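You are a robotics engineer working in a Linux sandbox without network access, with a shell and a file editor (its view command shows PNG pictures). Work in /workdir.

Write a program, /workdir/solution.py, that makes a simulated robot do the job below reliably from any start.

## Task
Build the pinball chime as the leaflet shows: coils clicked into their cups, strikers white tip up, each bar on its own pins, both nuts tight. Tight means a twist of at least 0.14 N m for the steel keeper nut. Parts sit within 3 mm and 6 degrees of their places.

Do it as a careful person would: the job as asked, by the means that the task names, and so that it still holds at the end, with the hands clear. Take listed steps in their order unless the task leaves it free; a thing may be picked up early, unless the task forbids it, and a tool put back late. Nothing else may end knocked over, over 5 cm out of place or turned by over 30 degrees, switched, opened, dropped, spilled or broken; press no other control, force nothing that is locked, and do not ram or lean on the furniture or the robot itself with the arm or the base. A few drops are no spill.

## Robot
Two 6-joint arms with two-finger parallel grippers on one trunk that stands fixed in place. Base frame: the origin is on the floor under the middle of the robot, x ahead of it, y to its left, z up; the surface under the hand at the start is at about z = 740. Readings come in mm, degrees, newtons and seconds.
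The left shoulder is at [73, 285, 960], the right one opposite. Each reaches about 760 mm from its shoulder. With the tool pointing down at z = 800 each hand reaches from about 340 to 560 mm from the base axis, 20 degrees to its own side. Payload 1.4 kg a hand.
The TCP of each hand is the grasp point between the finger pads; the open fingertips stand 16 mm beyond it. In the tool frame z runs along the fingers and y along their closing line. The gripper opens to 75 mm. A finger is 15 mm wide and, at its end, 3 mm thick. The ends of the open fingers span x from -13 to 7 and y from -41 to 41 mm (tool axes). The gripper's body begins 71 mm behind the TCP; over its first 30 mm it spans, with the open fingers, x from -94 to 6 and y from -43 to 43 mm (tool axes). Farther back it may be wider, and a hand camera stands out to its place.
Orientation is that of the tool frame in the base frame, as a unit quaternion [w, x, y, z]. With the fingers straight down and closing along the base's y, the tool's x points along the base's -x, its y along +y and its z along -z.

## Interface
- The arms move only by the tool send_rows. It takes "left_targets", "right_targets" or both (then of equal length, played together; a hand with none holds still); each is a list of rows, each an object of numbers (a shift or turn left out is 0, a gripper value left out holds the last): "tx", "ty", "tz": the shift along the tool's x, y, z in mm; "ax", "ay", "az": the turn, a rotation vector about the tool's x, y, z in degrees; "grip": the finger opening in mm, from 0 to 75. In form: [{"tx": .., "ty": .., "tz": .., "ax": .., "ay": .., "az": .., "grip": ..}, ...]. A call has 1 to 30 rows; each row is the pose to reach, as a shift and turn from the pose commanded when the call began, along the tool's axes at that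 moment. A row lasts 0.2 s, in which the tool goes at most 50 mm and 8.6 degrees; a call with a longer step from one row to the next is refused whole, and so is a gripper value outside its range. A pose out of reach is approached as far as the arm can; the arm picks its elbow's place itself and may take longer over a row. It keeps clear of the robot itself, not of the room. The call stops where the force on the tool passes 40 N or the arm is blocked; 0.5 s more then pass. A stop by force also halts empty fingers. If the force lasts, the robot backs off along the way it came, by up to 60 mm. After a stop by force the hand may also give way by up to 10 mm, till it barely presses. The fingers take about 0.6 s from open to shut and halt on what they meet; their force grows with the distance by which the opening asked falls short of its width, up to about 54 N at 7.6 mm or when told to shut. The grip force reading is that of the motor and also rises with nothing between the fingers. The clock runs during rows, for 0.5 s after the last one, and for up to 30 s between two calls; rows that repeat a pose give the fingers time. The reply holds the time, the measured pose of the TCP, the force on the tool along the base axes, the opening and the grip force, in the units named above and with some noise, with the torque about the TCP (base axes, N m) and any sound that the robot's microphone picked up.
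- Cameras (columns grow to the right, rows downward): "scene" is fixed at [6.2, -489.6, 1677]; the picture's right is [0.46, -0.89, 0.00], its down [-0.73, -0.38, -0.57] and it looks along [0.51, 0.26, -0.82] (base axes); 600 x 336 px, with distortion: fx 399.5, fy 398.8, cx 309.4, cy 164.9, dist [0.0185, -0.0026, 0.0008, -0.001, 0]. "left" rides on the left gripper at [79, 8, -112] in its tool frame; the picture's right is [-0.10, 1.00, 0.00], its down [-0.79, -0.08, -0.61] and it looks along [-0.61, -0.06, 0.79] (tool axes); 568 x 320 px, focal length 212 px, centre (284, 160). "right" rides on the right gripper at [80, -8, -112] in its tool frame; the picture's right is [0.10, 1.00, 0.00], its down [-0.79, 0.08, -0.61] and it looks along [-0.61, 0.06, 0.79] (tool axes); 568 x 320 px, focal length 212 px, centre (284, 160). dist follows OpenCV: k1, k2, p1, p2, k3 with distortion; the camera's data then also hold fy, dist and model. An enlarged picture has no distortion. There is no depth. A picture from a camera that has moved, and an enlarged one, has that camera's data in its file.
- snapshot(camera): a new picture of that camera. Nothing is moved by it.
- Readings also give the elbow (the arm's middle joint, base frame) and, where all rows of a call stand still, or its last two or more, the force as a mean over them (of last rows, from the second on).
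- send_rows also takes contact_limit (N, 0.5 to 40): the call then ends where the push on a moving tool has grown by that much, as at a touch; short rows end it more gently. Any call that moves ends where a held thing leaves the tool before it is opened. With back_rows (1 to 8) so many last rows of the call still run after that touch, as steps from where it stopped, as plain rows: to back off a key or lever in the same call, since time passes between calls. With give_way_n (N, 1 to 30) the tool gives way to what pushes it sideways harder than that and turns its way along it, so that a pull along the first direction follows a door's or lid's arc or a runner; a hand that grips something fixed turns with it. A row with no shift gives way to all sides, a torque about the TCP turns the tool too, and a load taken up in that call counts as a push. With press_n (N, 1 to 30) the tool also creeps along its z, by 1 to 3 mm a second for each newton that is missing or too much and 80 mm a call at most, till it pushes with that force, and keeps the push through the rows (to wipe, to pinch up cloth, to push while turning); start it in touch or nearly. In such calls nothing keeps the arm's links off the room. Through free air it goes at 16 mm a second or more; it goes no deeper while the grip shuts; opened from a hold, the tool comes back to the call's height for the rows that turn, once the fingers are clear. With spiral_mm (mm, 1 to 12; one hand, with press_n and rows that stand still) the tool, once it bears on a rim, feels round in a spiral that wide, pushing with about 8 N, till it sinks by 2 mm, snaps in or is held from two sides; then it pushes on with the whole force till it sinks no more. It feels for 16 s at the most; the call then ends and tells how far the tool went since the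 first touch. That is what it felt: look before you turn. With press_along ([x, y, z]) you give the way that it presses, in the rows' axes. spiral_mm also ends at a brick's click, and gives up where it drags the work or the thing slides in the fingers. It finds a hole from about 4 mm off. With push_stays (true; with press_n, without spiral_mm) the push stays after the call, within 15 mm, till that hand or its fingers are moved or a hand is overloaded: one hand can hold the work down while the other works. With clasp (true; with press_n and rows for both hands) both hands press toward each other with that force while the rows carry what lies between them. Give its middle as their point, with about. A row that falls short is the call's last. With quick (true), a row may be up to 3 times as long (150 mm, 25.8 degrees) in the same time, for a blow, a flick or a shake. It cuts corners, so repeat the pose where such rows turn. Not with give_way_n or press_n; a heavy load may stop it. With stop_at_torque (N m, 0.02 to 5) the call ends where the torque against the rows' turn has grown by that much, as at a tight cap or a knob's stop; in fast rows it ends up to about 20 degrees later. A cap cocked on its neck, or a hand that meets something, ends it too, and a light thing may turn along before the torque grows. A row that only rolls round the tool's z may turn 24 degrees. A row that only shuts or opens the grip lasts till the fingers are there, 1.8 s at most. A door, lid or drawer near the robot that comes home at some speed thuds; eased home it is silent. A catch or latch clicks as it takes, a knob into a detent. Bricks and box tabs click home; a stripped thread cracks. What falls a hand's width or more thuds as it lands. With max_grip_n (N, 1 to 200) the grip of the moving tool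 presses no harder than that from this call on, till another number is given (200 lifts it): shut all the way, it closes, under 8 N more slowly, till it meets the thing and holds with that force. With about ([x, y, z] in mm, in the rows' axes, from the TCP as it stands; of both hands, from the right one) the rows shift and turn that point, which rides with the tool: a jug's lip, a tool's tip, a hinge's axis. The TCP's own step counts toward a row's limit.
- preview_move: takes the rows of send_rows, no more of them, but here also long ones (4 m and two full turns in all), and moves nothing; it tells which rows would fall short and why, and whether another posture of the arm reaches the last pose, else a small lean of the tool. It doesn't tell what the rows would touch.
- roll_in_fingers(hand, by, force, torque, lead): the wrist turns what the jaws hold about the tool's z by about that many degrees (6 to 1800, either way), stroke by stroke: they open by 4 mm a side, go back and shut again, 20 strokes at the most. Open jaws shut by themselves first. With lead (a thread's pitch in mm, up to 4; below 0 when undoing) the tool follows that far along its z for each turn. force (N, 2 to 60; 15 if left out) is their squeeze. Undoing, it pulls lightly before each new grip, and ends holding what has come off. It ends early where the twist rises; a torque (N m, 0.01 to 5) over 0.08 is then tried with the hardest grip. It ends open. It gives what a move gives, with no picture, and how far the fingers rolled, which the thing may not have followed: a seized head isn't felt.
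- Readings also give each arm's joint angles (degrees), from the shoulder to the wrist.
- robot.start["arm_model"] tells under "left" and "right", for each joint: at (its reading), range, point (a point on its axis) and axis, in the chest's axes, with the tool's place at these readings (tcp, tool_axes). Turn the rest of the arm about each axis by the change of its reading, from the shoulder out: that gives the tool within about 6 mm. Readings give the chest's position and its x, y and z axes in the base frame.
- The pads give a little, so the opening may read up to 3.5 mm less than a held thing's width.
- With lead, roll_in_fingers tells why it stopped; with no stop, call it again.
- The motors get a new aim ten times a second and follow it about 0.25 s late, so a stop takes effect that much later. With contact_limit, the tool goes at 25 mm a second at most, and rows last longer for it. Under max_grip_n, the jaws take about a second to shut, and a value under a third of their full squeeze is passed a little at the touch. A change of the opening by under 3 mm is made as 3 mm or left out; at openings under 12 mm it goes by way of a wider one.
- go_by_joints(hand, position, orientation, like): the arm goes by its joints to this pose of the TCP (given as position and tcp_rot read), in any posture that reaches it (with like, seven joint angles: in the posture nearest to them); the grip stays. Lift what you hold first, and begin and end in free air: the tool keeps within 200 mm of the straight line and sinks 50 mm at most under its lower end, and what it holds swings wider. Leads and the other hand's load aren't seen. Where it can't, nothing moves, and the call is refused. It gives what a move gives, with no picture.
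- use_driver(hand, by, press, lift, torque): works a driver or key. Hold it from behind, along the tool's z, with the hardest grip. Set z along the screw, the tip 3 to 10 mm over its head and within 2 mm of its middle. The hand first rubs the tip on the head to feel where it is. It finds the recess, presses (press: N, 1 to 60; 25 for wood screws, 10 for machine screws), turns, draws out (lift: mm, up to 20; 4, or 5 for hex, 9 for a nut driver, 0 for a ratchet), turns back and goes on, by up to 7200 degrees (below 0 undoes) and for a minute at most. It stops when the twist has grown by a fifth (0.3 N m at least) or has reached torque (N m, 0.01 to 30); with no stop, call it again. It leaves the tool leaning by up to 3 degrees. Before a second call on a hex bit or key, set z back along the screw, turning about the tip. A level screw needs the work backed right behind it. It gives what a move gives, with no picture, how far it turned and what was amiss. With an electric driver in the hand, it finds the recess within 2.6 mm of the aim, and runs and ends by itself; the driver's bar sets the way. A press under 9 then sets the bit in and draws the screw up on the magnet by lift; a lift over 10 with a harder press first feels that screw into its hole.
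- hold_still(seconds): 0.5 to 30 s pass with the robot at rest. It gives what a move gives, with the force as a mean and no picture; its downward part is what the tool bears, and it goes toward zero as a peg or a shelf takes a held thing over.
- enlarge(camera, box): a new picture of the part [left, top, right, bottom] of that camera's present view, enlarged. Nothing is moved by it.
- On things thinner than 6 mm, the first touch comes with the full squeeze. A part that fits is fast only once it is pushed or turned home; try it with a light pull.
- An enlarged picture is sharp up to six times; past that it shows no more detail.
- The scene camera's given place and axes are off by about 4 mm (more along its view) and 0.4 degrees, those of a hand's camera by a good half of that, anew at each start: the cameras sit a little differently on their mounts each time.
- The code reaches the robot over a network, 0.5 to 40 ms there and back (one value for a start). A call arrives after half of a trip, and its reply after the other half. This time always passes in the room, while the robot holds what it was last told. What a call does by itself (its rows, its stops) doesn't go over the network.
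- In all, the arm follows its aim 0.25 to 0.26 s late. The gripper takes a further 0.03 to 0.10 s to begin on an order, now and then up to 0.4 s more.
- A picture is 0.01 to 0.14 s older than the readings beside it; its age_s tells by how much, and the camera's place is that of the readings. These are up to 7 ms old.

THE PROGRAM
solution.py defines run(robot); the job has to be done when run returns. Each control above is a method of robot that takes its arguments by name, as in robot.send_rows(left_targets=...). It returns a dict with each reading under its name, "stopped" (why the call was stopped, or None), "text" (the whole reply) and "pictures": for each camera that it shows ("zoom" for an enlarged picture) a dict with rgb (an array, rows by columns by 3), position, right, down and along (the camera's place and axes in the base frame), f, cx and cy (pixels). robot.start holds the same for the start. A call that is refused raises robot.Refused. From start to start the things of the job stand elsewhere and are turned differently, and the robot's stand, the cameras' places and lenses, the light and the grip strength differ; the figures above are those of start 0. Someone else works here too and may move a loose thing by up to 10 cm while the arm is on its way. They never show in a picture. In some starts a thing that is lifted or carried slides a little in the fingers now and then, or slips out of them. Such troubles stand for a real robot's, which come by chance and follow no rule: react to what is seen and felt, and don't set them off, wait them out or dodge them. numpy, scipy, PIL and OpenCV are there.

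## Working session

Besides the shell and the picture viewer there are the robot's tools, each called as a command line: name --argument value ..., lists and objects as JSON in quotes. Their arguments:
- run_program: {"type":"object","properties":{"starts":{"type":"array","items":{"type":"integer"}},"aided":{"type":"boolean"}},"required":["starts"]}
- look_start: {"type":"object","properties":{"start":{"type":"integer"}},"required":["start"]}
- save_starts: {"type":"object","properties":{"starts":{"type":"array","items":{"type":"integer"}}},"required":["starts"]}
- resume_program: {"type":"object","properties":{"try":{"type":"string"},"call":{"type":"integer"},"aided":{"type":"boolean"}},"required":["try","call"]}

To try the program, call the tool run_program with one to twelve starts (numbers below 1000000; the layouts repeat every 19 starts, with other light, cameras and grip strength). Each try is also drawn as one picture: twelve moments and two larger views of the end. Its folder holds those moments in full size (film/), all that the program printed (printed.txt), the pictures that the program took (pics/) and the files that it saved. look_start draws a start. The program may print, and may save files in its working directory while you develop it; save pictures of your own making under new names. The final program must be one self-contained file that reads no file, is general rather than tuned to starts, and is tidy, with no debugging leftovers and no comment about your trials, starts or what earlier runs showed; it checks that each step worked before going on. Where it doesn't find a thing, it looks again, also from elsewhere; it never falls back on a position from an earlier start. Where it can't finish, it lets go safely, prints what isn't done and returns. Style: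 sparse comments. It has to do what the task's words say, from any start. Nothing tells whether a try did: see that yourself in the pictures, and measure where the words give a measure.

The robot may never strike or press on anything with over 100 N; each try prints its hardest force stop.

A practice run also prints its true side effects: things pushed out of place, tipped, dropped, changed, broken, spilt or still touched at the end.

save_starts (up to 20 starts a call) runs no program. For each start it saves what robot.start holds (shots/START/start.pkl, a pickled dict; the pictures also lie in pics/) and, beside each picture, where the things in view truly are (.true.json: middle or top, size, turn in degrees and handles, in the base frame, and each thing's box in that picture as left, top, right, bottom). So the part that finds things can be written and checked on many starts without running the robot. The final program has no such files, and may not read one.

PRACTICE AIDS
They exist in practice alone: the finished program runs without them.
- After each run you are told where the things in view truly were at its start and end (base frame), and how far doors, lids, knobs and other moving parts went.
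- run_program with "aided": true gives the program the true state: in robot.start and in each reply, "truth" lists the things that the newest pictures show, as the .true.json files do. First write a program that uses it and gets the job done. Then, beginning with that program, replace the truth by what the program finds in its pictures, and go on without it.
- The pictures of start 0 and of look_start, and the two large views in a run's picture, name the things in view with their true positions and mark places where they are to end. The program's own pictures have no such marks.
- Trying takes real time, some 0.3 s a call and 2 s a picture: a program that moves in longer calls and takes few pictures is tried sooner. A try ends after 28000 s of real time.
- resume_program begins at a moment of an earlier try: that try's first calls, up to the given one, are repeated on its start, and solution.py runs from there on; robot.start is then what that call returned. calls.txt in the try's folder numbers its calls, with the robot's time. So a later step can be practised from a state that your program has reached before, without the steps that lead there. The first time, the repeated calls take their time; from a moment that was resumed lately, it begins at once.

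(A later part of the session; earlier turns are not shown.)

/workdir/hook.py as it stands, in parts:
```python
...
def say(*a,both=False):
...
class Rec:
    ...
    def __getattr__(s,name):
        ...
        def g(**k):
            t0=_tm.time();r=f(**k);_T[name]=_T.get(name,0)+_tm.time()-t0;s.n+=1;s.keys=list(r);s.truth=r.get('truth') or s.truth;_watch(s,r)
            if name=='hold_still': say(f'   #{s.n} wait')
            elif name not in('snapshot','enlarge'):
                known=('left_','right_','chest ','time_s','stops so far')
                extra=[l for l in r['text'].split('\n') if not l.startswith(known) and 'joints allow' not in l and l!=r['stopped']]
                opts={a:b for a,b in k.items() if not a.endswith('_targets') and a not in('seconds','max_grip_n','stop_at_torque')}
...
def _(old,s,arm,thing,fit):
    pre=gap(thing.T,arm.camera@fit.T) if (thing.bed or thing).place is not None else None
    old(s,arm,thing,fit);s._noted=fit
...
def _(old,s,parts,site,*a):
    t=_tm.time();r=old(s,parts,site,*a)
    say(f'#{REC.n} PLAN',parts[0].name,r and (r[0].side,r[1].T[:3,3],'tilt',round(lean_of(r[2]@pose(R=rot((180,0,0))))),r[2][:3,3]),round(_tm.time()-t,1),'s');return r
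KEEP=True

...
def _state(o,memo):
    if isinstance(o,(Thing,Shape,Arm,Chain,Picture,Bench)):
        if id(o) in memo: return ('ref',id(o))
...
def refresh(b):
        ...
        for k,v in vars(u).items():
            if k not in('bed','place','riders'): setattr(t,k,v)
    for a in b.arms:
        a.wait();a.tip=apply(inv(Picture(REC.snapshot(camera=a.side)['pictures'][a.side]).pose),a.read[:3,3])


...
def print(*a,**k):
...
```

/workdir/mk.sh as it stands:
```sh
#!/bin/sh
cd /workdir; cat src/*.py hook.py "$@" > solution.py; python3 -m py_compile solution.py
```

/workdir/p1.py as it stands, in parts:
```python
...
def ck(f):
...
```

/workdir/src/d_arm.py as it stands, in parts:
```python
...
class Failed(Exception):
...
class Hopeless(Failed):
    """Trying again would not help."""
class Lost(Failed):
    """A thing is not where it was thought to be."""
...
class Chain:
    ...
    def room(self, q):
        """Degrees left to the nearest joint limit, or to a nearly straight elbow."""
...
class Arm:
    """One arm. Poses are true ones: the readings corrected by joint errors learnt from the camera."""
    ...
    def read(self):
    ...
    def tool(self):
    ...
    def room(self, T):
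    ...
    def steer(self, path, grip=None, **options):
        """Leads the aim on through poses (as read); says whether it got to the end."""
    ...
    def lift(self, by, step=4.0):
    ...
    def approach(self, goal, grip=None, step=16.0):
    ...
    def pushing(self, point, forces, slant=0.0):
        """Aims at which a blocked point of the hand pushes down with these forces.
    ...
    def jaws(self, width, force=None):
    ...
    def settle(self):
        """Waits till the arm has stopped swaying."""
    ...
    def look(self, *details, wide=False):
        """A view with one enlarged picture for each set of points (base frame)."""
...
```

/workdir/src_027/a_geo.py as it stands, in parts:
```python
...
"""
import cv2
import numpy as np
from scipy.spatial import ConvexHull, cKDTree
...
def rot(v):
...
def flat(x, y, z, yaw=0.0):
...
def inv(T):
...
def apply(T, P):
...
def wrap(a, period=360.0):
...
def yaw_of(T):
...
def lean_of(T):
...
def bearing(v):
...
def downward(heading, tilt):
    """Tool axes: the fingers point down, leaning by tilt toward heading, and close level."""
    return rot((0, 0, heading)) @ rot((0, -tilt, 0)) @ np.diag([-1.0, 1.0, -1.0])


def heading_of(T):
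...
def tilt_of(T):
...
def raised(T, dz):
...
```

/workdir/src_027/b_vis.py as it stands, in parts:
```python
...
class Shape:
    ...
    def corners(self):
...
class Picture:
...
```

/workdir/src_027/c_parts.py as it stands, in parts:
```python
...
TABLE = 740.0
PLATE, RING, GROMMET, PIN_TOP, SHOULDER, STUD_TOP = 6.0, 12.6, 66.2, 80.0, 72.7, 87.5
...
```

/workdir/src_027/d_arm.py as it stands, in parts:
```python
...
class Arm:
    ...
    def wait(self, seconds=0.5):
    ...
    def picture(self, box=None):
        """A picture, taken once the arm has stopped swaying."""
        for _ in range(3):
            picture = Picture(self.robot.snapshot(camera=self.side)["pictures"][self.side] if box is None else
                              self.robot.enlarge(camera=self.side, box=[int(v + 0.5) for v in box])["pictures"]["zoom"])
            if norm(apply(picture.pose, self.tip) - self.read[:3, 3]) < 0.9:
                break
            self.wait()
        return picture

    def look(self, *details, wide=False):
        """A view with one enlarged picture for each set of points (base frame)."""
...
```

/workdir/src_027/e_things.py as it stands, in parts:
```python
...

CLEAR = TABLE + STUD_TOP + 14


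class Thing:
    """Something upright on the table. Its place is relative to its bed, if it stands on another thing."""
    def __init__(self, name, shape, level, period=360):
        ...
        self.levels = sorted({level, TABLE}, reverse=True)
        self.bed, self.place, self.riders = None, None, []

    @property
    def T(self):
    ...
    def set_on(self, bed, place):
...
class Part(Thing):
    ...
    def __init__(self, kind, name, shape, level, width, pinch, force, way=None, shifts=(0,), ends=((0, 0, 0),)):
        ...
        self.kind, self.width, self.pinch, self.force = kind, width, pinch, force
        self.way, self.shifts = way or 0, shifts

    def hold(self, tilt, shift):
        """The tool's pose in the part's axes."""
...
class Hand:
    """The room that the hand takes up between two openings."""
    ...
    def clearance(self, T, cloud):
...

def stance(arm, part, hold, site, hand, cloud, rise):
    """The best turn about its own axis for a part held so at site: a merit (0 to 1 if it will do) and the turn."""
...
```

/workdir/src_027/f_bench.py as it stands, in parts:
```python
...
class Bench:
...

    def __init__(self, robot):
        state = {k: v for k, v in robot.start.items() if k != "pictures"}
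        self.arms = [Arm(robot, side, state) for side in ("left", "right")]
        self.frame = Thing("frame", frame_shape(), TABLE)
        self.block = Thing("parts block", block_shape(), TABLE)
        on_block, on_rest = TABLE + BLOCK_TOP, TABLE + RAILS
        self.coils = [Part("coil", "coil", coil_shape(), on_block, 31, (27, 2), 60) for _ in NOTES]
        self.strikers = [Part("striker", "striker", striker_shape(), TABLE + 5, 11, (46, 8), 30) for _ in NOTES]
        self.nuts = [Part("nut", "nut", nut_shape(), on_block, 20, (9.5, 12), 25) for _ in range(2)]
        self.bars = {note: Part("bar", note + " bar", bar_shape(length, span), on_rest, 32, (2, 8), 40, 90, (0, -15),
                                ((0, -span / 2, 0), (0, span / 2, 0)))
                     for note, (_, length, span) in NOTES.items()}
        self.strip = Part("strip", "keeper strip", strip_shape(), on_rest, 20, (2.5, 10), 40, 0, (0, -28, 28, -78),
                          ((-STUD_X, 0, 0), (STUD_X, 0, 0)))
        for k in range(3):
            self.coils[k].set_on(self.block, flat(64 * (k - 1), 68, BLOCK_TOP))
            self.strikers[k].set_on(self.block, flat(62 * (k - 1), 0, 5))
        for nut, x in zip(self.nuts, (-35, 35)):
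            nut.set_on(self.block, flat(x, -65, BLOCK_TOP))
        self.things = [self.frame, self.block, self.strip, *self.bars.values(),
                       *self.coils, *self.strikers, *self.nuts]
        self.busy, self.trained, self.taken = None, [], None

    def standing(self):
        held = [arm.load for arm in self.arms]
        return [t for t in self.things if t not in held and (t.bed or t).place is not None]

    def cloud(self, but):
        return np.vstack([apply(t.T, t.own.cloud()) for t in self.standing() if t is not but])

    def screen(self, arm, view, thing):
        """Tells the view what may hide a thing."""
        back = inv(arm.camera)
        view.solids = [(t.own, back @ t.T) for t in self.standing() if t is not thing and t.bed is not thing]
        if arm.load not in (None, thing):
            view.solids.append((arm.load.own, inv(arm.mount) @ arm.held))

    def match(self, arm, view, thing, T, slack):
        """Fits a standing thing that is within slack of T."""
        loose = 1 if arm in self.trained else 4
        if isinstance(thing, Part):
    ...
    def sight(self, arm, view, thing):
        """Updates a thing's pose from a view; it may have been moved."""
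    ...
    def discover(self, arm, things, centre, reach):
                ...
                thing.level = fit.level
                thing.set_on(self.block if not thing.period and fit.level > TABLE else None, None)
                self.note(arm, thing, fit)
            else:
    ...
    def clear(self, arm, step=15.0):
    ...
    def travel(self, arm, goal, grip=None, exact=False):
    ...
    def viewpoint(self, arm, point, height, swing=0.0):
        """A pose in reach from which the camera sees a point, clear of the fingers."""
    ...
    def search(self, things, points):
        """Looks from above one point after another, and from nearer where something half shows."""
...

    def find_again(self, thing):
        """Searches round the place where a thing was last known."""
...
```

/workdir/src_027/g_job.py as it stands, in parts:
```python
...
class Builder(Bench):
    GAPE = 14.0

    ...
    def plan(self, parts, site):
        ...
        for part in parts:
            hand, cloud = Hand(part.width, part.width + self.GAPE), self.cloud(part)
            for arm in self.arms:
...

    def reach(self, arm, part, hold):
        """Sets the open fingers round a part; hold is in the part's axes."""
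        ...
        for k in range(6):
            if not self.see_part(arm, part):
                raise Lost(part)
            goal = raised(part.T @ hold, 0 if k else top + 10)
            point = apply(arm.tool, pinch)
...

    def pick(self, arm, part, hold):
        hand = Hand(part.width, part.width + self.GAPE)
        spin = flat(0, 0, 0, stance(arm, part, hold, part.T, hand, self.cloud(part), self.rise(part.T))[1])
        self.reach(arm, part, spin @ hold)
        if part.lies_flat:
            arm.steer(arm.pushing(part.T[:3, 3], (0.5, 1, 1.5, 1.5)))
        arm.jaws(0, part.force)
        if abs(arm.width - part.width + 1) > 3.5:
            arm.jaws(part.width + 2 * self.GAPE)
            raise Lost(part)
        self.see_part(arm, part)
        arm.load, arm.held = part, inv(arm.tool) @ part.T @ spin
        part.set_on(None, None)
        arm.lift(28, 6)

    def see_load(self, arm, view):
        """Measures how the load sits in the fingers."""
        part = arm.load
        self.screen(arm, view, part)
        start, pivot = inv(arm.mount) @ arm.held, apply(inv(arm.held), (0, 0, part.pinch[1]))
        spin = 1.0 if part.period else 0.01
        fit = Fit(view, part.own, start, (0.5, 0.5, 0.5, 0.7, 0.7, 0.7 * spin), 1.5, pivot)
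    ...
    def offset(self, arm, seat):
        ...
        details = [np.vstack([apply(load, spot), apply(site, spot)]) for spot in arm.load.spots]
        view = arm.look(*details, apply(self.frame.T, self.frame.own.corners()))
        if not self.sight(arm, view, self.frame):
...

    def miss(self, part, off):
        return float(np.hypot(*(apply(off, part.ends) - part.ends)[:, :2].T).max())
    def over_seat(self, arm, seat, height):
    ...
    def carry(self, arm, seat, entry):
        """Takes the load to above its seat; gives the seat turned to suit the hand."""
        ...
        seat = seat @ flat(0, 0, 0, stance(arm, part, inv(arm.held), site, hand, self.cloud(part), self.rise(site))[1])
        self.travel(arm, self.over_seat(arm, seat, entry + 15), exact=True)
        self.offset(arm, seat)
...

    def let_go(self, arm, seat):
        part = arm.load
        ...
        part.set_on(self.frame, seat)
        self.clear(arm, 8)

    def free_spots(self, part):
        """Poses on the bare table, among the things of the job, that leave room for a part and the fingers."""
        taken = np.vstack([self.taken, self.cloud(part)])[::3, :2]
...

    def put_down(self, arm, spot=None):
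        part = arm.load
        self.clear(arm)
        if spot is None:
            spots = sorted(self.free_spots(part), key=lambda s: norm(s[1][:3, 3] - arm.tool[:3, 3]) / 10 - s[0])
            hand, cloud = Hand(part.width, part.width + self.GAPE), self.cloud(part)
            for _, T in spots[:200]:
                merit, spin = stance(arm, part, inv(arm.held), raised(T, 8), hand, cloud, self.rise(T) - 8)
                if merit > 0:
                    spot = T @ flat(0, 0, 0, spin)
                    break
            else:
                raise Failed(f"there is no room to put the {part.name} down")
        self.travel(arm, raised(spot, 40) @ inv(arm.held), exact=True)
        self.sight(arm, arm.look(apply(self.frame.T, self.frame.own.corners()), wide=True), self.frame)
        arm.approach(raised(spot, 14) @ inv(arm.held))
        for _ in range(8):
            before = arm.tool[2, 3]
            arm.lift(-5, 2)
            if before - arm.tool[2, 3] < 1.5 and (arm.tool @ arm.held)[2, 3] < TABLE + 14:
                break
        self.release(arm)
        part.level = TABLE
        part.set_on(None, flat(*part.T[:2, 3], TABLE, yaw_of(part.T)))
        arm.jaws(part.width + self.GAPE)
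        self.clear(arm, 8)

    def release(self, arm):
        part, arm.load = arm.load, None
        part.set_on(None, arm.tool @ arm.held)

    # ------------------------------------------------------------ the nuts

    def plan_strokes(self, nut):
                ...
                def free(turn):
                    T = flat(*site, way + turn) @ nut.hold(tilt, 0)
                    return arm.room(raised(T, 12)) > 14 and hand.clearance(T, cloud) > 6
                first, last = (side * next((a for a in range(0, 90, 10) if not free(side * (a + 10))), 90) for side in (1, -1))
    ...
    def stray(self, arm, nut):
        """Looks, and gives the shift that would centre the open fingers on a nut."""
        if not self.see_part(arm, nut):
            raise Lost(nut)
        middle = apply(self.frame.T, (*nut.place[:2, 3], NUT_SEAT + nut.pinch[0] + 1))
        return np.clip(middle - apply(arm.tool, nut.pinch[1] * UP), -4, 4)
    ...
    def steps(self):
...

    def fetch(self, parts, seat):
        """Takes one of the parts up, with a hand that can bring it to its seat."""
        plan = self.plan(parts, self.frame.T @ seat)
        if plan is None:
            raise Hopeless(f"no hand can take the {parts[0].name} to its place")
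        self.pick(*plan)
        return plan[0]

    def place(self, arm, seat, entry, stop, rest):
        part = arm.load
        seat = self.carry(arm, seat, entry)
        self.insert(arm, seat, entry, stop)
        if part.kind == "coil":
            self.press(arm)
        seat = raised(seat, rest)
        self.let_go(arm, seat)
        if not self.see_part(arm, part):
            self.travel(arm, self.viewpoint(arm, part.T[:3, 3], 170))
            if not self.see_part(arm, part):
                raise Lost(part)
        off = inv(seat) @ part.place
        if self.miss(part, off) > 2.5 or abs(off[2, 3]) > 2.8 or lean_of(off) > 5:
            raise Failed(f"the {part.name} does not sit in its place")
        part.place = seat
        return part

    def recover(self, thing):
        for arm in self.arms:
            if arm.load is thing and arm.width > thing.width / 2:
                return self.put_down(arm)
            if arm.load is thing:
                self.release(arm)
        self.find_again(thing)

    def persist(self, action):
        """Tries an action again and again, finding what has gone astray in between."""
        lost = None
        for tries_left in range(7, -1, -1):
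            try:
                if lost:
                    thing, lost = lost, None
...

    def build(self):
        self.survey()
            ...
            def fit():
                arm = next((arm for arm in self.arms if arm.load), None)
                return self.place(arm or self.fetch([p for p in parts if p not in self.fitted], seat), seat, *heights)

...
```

```bash
cd /workdir && python3 - <<'EOF'
import re
def sub(f,a,b,n=1):
    s=open(f).read();assert a in s,(f,a);open(f,'w').write(s.replace(a,b,n))
def between(f,a,b,new):
    s=open(f).read();i=s.index(a);j=s.index(b,i) if b else len(s);open(f,'w').write(s[:i]+new+s[j:])
sub('src/a_geo.py','import cv2\n','from collections import namedtuple\n\nimport cv2\n')
e='src/e_things.py'
sub(e,'''        self.bed, self.place, self.riders = None, None, []
''','''        self.bed, self.place, self.riders = None, None, []
        self.last_seen = None
''')
sub(e,'''CLEAR = TABLE + STUD_TOP + 14
''','''CLEAR = TABLE + STUD_TOP + 14
GAPE = 14.0
Way = namedtuple("Way", "merit cost arm hold")
''')
sub(e,'''        self.way, self.shifts = way or 0, shifts
''','''        self.way, self.shifts = way or 0, shifts
        self.hand = Hand(width, width + GAPE)
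''')
between(e,'def stance(','',"""def stance(arm, part, hold, site, cloud):
    \"\"\"The best turn about its own axis for a part held so at site: a merit (0 to 1 if it will do) and the turn.\"\"\"
    way = bearing(site[:3, 3] - arm.chain.base)
    level = heading_of(site @ hold)
    if part.kind == "nut":
        away = cloud - site[:3, 3]
        cloud = cloud[(np.hypot(away[:, 0], away[:, 1]) > 25) | (away[:, 2] > 2)]
    spins = (0, 180) if part.period else wrap(way + np.array([0, -10, 10, -20, 20, -30, 30, -45, 45, -60, 60]) - level)
    best = -9.0, 0.0
    for spin in spins:
        T = site @ flat(0, 0, 0, spin) @ hold
        cost = abs(wrap(heading_of(T) - way)) / 600
        merit = min((part.hand.clearance(T, cloud) - 2) / 6, 1 - cost)
        if merit > best[0]:
            merit = min(merit, (arm.room(T) - 2) / 12)
        if merit > best[0]:
            merit = min(merit, (arm.room(raised(T, CLEAR - site[2, 3])) + 2) / 10)
        if merit > best[0]:
            best = merit, spin
    return best
""")
f='src/f_bench.py'
between(f,'    def find_again(','','''    def forget(self, thing):
        if thing.place is not None:
            thing.last_seen = thing.T[:3, 3]
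            thing.set_on(None, None)

    def find_lost(self):
        """Searches round the places where the missing things were last seen."""
        for thing in self.things:
            if thing.place is None and all(arm.load is not thing for arm in self.arms):
                ring = [rot((0, 0, a))[:, 0] * r for r in (90, 190) for a in (0, 180, 90, 270)]
                self.search([thing], thing.last_seen + np.array([(0, 0, 0)] + ring))
''')
sub(f,'''                thing.set_on(self.block if not thing.period and fit.level > TABLE else None, None)
''','''                if not thing.period and fit.level > TABLE:
                    thing.set_on(self.block, inv(self.block.T) @ fit.place)
''')
g='src/g_job.py'
between(g,'    GAPE = 14.0','    def reach(','''    def __init__(self, robot):
        super().__init__(robot)
        self.fitted, self.todo = [], [step[0] for step in self.steps()]

    def ways(self, part, site, among=None):
        """Those arms and holds that will do for a part at site, the best first."""
        if among is None:
            among = [Way(1.0, tilt / 100 + abs(shift) / 200, arm, part.hold(tilt, shift))
                     for arm in self.arms for tilt in range(0, 57, 4) for shift in part.shifts]
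        cloud = self.cloud(part)
        ways = [way._replace(merit=min(way.merit, stance(way.arm, part, way.hold, site, cloud)[0])) for way in among]
        return sorted((way for way in ways if way.merit > 0), key=lambda way: way.cost - way.merit)

    def free_spots(self, part):
        """Poses on the bare table, among the things of the job, that leave room for a part; the best first."""
        taken = np.vstack([self.taken, self.cloud(part)])[::3, :2]
        hull, near = ConvexHull(taken).equations, cKDTree(taken)
        outline, spots = part.own.cloud()[::5], []
        for x in range(240, 720, 20):
            for y in range(-560, 560, 20):
                ways = [bearing((x, y) - arm.chain.base[:2]) for arm in self.arms]
                for turn in (0, -20, 20, -40, 40, -60, 60) if part.period else (0,):
                    T = flat(x, y, TABLE, np.mean(ways) + turn - part.way)
                    points = apply(T, outline)[:, :2]
                    if (points @ hull[:, :2].T + hull[:, 2]).max() < 15 and (room := near.query(points)[0].min()) > 16:
                        spots.append((min(room, 40) - abs(turn) / 10 - np.ptp(ways) / -5, T))
        return [T for _, T in sorted(spots, key=lambda spot: -spot[0])]

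    def stopover(self, part, inward, onward):
        """A spot on the table between one of the inward ways and one of the onward ways: merit, way in, spot."""
        best = 0.0, None, None
        for spot in self.free_spots(part)[:200]:
            first = self.ways(part, raised(spot, 8), inward[:8])
            if first and first[0].merit > best[0]:
                second = self.ways(part, raised(spot, 8), onward[:8])
                if second and (merit := min(first[0].merit, second[0].merit)) > best[0]:
                    best = merit, first[0], spot
            if best[0] > 0.6:
                break
        return best

    def plan(self, parts, site):
        """The part and way that do best on the trip to site, and the spot for a change of grasp if it takes one."""
        plans = []
        for part in parts:
            onward = self.ways(part, site)
            plans += [(way.merit - way.cost, part, way, None) for way in self.ways(part, part.T, onward)[:1]]
        if not any(way.merit > 0.3 for _, _, way, _ in plans):
            for part in parts:
                merit, way, spot = self.stopover(part, self.ways(part, part.T), self.ways(part, site))
                plans += [(merit - way.cost - 0.3, part, way, spot)] if way else []
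        if not plans:
            raise Hopeless(f"no hand can take the {parts[0].name} to its place")
        return max(plans, key=lambda plan: plan[0])[1:]

    def see_part(self, arm, part):
        """Updates the poses of a part and of its bed."""
        things = [part.bed, part] if part.bed else [part]
        for _ in range(2):
            view = arm.look(*(apply(thing.T, thing.own.corners()) for thing in things), wide=not part.bed)
            missing = next((thing for thing in things if not self.sight(arm, view, thing)), None)
            if not missing:
                return
        raise Lost(missing)

''')
s=open(g).read().replace('self.GAPE','GAPE');open(g,'w').write(s)
sub(g,'''            if not self.see_part(arm, part):
                raise Lost(part)
            goal =''','''            self.see_part(arm, part)
            goal =''')
between(g,'    def pick(','    def see_load(','''    def pick(self, arm, part, hold):
        spin = flat(0, 0, 0, stance(arm, part, hold, part.T, self.cloud(part))[1])
        self.reach(arm, part, spin @ hold)
        if part.lies_flat:
            arm.steer(arm.pushing(part.T[:3, 3], (0.5, 1, 1.5, 1.5)))
        arm.jaws(0, part.force)
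        if abs(arm.width - part.width + 1) > 3.5:
            arm.jaws(part.width + 2 * GAPE)
            raise Lost(part)
        with suppress(Lost):
            self.see_part(arm, part)
        arm.load, arm.held = part, inv(arm.tool) @ part.T @ spin
        self.forget(part)
        arm.lift(28, 6)

''')
sub('src/a_geo.py','from collections import namedtuple\n','from collections import namedtuple\nfrom contextlib import suppress\n')
between(g,'        view = arm.look(*details','    def miss(','''        for _ in range(3):
            view = arm.look(*details, apply(self.frame.T, self.frame.own.corners()))
            missing = self.frame if not self.sight(arm, view, self.frame) else \\
                None if self.see_load(arm, view) else arm.load
            if not missing:
                return inv(self.frame.T @ seat) @ arm.tool @ arm.held
        raise Lost(missing)

''')
between(g,'        part = arm.load\n        hand, site = Hand','        self.travel(arm, self.over_seat(arm, seat, entry + 15)','''        part = arm.load
        site = raised(self.frame.T @ seat, part.drop)
        seat = seat @ flat(0, 0, 0, stance(arm, part, inv(arm.held), site, self.cloud(part))[1])
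''')
i=open(g).read();a=i.index('    def free_spots',i.index('def let_go'));b=i.index('    # ------------------------------------------------------------ the nuts')
open(g,'w').write(i[:a]+'''    def put_down(self, arm, spot=None):
        """Stands the load on the table, at spot or wherever there is room."""
        part = arm.load
        self.clear(arm)
        cloud = self.cloud(part)
        for T in ([] if spot is None else [spot]) + self.free_spots(part)[:200]:
            merit, spin = stance(arm, part, inv(arm.held), raised(T, 8), cloud)
            if merit > 0:
                spot = T @ flat(0, 0, 0, spin)
                break
        else:
            raise Failed(f"there is no room to put the {part.name} down")
        self.travel(arm, raised(spot, 40) @ inv(arm.held), exact=True)
        for height in (20, 14):
            view = arm.look(apply(arm.tool @ arm.held, part.own.corners()), wide=True)
            self.see_load(arm, view)
            if self.frame.place is not None:
                self.sight(arm, view, self.frame)
            arm.approach(raised(spot, height) @ inv(arm.held))
        for _ in range(8):
            before = arm.tool[2, 3]
            arm.lift(-5, 2)
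            if before - arm.tool[2, 3] < 1.5 and (arm.tool @ arm.held)[2, 3] < TABLE + 14:
                break
        left = arm.tool @ arm.held
        arm.load, part.level = None, TABLE
        part.set_on(None, flat(*left[:2, 3], TABLE, yaw_of(left)))
        arm.jaws(part.width + GAPE)
        self.clear(arm, 8)

'''+i[b:])
sub(g,'''        hand, cloud = Hand(nut.width, nut.width + GAPE), self.cloud(nut)
        site = nut.T[:3, 3]
''','''        site, cloud = nut.T[:3, 3], self.cloud(nut)
''')
sub(g,'and hand.clearance(T, cloud) > 6','and nut.hand.clearance(T, cloud) > 6')
sub(g,'''        if not self.see_part(arm, nut):
            raise Lost(nut)
        middle''','''        self.see_part(arm, nut)
        middle''')
sub(g,'''        if not self.see_part(arm, nut):
            raise Lost(nut)
        if max(hard)''','''        self.inspect(arm, nut)
        if max(hard)''')
between(g,'    def fetch(','    def build(','''    def fetch(self, parts, seat):
        """Gets one of the parts into a hand that can bring it to its seat."""
        for _ in range(4):
            site = raised(self.frame.T @ seat, parts[0].drop)
            arm = next((arm for arm in self.arms if arm.load), None)
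            if arm is None:
                part, way, spot = self.plan(parts, site)
                self.pick(way.arm, part, way.hold)
                if spot is None:
                    return way.arm
                self.put_down(way.arm, spot)
            elif stance(arm, arm.load, inv(arm.held), site, self.cloud(arm.load))[0] > -0.1:
                return arm
            else:
                inward = [Way(1.0, 0.0, arm, inv(arm.held))]
                self.put_down(arm, self.stopover(arm.load, inward, self.ways(arm.load, site))[2])
        raise Failed(f"the {parts[0].name} could not be brought near")

    def inspect(self, arm, part):
        """Looks at a part on the frame, from elsewhere if need be."""
        for height, swing in ((170, 0), (150, 40), (150, -40)):
            with suppress(Lost):
                return self.see_part(arm, part)
            self.travel(arm, self.viewpoint(arm, part.T[:3, 3], height, swing))
        self.see_part(arm, part)

    def seated(self, part, seat):
        off = inv(seat) @ part.place
        return self.miss(part, off) < 2.5 and abs(off[2, 3]) < 2.8 and lean_of(off) < 5

    def place(self, arm, seat, entry, stop, rest):
        part = arm.load
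        seat = self.carry(arm, seat, entry)
        self.insert(arm, seat, entry, stop)
        if part.kind == "coil":
            self.press(arm)
            return self.let_go(arm, seat)
        seat = raised(seat, rest)
        self.let_go(arm, seat)
        self.inspect(arm, part)
        if not self.seated(part, seat):
            self.travel(arm, self.viewpoint(arm, part.T[:3, 3], 150))
            self.inspect(arm, part)
        if not self.seated(part, seat):
            raise Failed(f"the {part.name} does not sit in its place")
        part.place = seat
        return part

    def give_up_on(self, thing):
        """Marks a thing as missing, after freeing the hand that had it."""
        for arm in self.arms:
            if arm.load is thing and arm.width > thing.width / 2:
                self.put_down(arm)
            elif arm.load is thing:
                arm.load = None
                thing.set_on(None, arm.tool @ arm.held)
        if thing not in self.fitted:
            self.forget(thing)

    def persist(self, action):
        """Tries an action again and again, finding what has gone astray in between."""
        lost = None
        for tries_left in range(7, -1, -1):
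            try:
                if lost:
                    self.give_up_on(lost)
                    lost = None
                self.find_lost()
                return action()
            except Failed as why:
                if not tries_left or isinstance(why, Hopeless):
                    raise
                print(f"Trying again: {why}.")
                lost = why.thing if isinstance(why, Lost) else lost

''')
sub(g,'''                arm = next((arm for arm in self.arms if arm.load), None)
                return self.place(arm or self.fetch(''','''                return self.place(self.fetch(''')
sub(g,'''        self.clear(arm, 8)

    def put_down''','''        self.clear(arm, 8)
        return part

    def put_down''')
h='hook.py'
sub(h,"        a.wait();a.tip=apply(inv(Picture(REC.snapshot(camera=a.side)['pictures'][a.side]).pose),a.read[:3,3])","        a.settle()")
sub(h,"if name=='hold_still': say(f'   #{s.n} wait')","""if name=='hold_still':
                if getattr(s,'prev','')==name: say(f'   #{s.n} wait')
                if 'heard' in r['text']: say(f'   #{s.n} HEARD',[l for l in r['text'].split('\\n') if 'heard' in l])""")
sub(h,"            return r\n        return g","            s.prev=name;return r\n        return g")
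sub(h,"if (thing.bed or thing).place is not None else None","if thing.place is not None and (thing.bed or thing).place is not None else None")
between(h,"    say(f'#{REC.n} PLAN'","KEEP=True","""    p,w,spot=r;say(f'#{REC.n} PLAN',p.name,p.T[:3,3],w.arm.side,'merit',round(w.merit,2),'tilt',round(tilt_of(inv(flat(0,0,0,p.way))@w.hold)),w.hold[:3,3],'VIA' if spot is not None else '',None if spot is None else (spot[:3,3],round(yaw_of(spot))),round(_tm.time()-t,1),'s');return r
""")
sub(h,"(Thing,Shape,Arm,Chain,Picture,Bench)","(Thing,Shape,Arm,Chain,Picture,Bench,Hand)")
sub(h,"if k not in('bed','place','riders'): setattr(t,k,v)","if k not in('bed','place','riders','level') and not(k=='last_seen' and hasattr(t,k)): setattr(t,k,v)")
EOF
cat > q8.py <<'EOF'
from p1 import *
def fresh(b):
    old=Arm.__init__;Arm.__init__=lambda *a:None
    class R: start={}
    try: n=Builder(R)
    finally: Arm.__init__=old
    for t,u in zip(b.things,n.things):
        for k,v in vars(u).items():
            if k not in('bed','place','riders','level'): setattr(t,k,v)
    return b
def dry(b):
    out=[]
    for name,parts,seat,*h in b.steps():
        if len(out)<len(b.fitted) and 0: continue
        parts=[p for p in parts if p not in b.fitted];s=''
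        try:
            for _ in range(3):
                t=time.time();p,w,spot=b.plan(parts,raised(b.frame.T@seat,parts[0].drop))
                s+=f"{w.arm.side[0]}{tilt_of(inv(flat(0,0,0,p.way))@w.hold):.0f}:{w.merit:.1f}"+(f'({time.time()-t:.0f}s)' if time.time()-t>5 else '')
                if spot is None: break
                s+=f'>{spot[:2,3].round()}{yaw_of(spot):.0f}>';p.level=TABLE;p.set_on(None,spot)
        except Hopeless: s+='NONE';p=parts[0]
        p.set_on(b.frame,raised(seat,h[2]));b.fitted.append(p)
        if p.kind=='nut':
            try: r=b.plan_strokes(p);s+=f'/{r[0].side[0]}{r[1]},{r[2]-r[3]:.0f}'
            except Hopeless: s+='/NONE'
        out.append(s)
    return ' '.join(out)
if __name__=='__main__':
    for a in sys.argv[1:]:
        print(a,dry(fresh(ck(f'runs/{a}/ck_*survey*'))),flush=True)
EOF
python3 q8.py 027_start{58,60,61,63,65,67,73}; ls runs | grep "start\(0\|19\|38\|57\)$"; ls runs/*start{0,19}/ck* 2>/dev/null
```

```text
027_start58 r28:0.7 r32:0.4 r32:0.6 r28:0.7 r24:0.7 r20:0.8 l-0:0.9 l-0:0.9 l8:0.9 l-0:0.3 l36:1.0/l0,180 r20:1.0/r42,140
027_start60 r32:1.0(6s)>[360. 120.]12>l12:0.7 r32:1.0>[360. 120.]12>l8:0.7 r32:0.6 l36:0.7 r36:0.7 r32:0.8 l8:0.9 l4:0.9 l12:0.9 l4:0.3 l32:1.0/l6,180 r36:1.0/l48,120
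027_start61 r32:1.0(6s)>[420. -40.]-4>l12:0.7 r36:1.0>[420. -40.]-4>l8:0.7 r40:0.5 l48:0.8 r40:0.8 r32:0.8 l12:0.9 l-0:0.9 l8:0.9 l-0:0.3 l36:1.0/l6,180 r32:1.0/l36,120
027_start63 r28:1.0(6s)>[360.  40.]4>l12:0.7 r28:1.0>[360.  40.]4>l12:0.7 r32:0.6 r40:0.8 r32:0.8 r24:0.7 l8:1.0 l8:0.9 l16:0.9 l12:0.3 l36:1.0/l12,180 r24:1.0/r42,120
027_start65 r24:1.0(6s)>[380.   0.]-0>l12:0.7 r32:0.4 r28:0.7 l36:0.7 r32:0.8 r28:0.7 l-0:1.0 l-0:0.9 l12:0.9 l-0:0.3 l32:1.0/l6,180 r28:1.0/l42,120
027_start67 r12:0.7 r4:0.7 r20:0.7 r12:0.9 r4:0.9 r4:0.9 l-0:0.9 l-0:0.9 l8:0.9 l-0:0.3 r24:1.0/l0,180 r4:0.9/r6,180
027_start73 r28:0.7 r28:0.6 r32:0.6 r32:0.8 r24:0.7 r20:0.7 l-0:0.9 l-0:0.9 l12:0.9 l4:0.3 l40:1.0/l6,180 r20:1.0/r42,140
002_start0
007_start19
```

```bash
cd /workdir && ./mk.sh e12.py && python3 -m pyflakes solution.py 2>/dev/null | head
```

```text
(no output)
```

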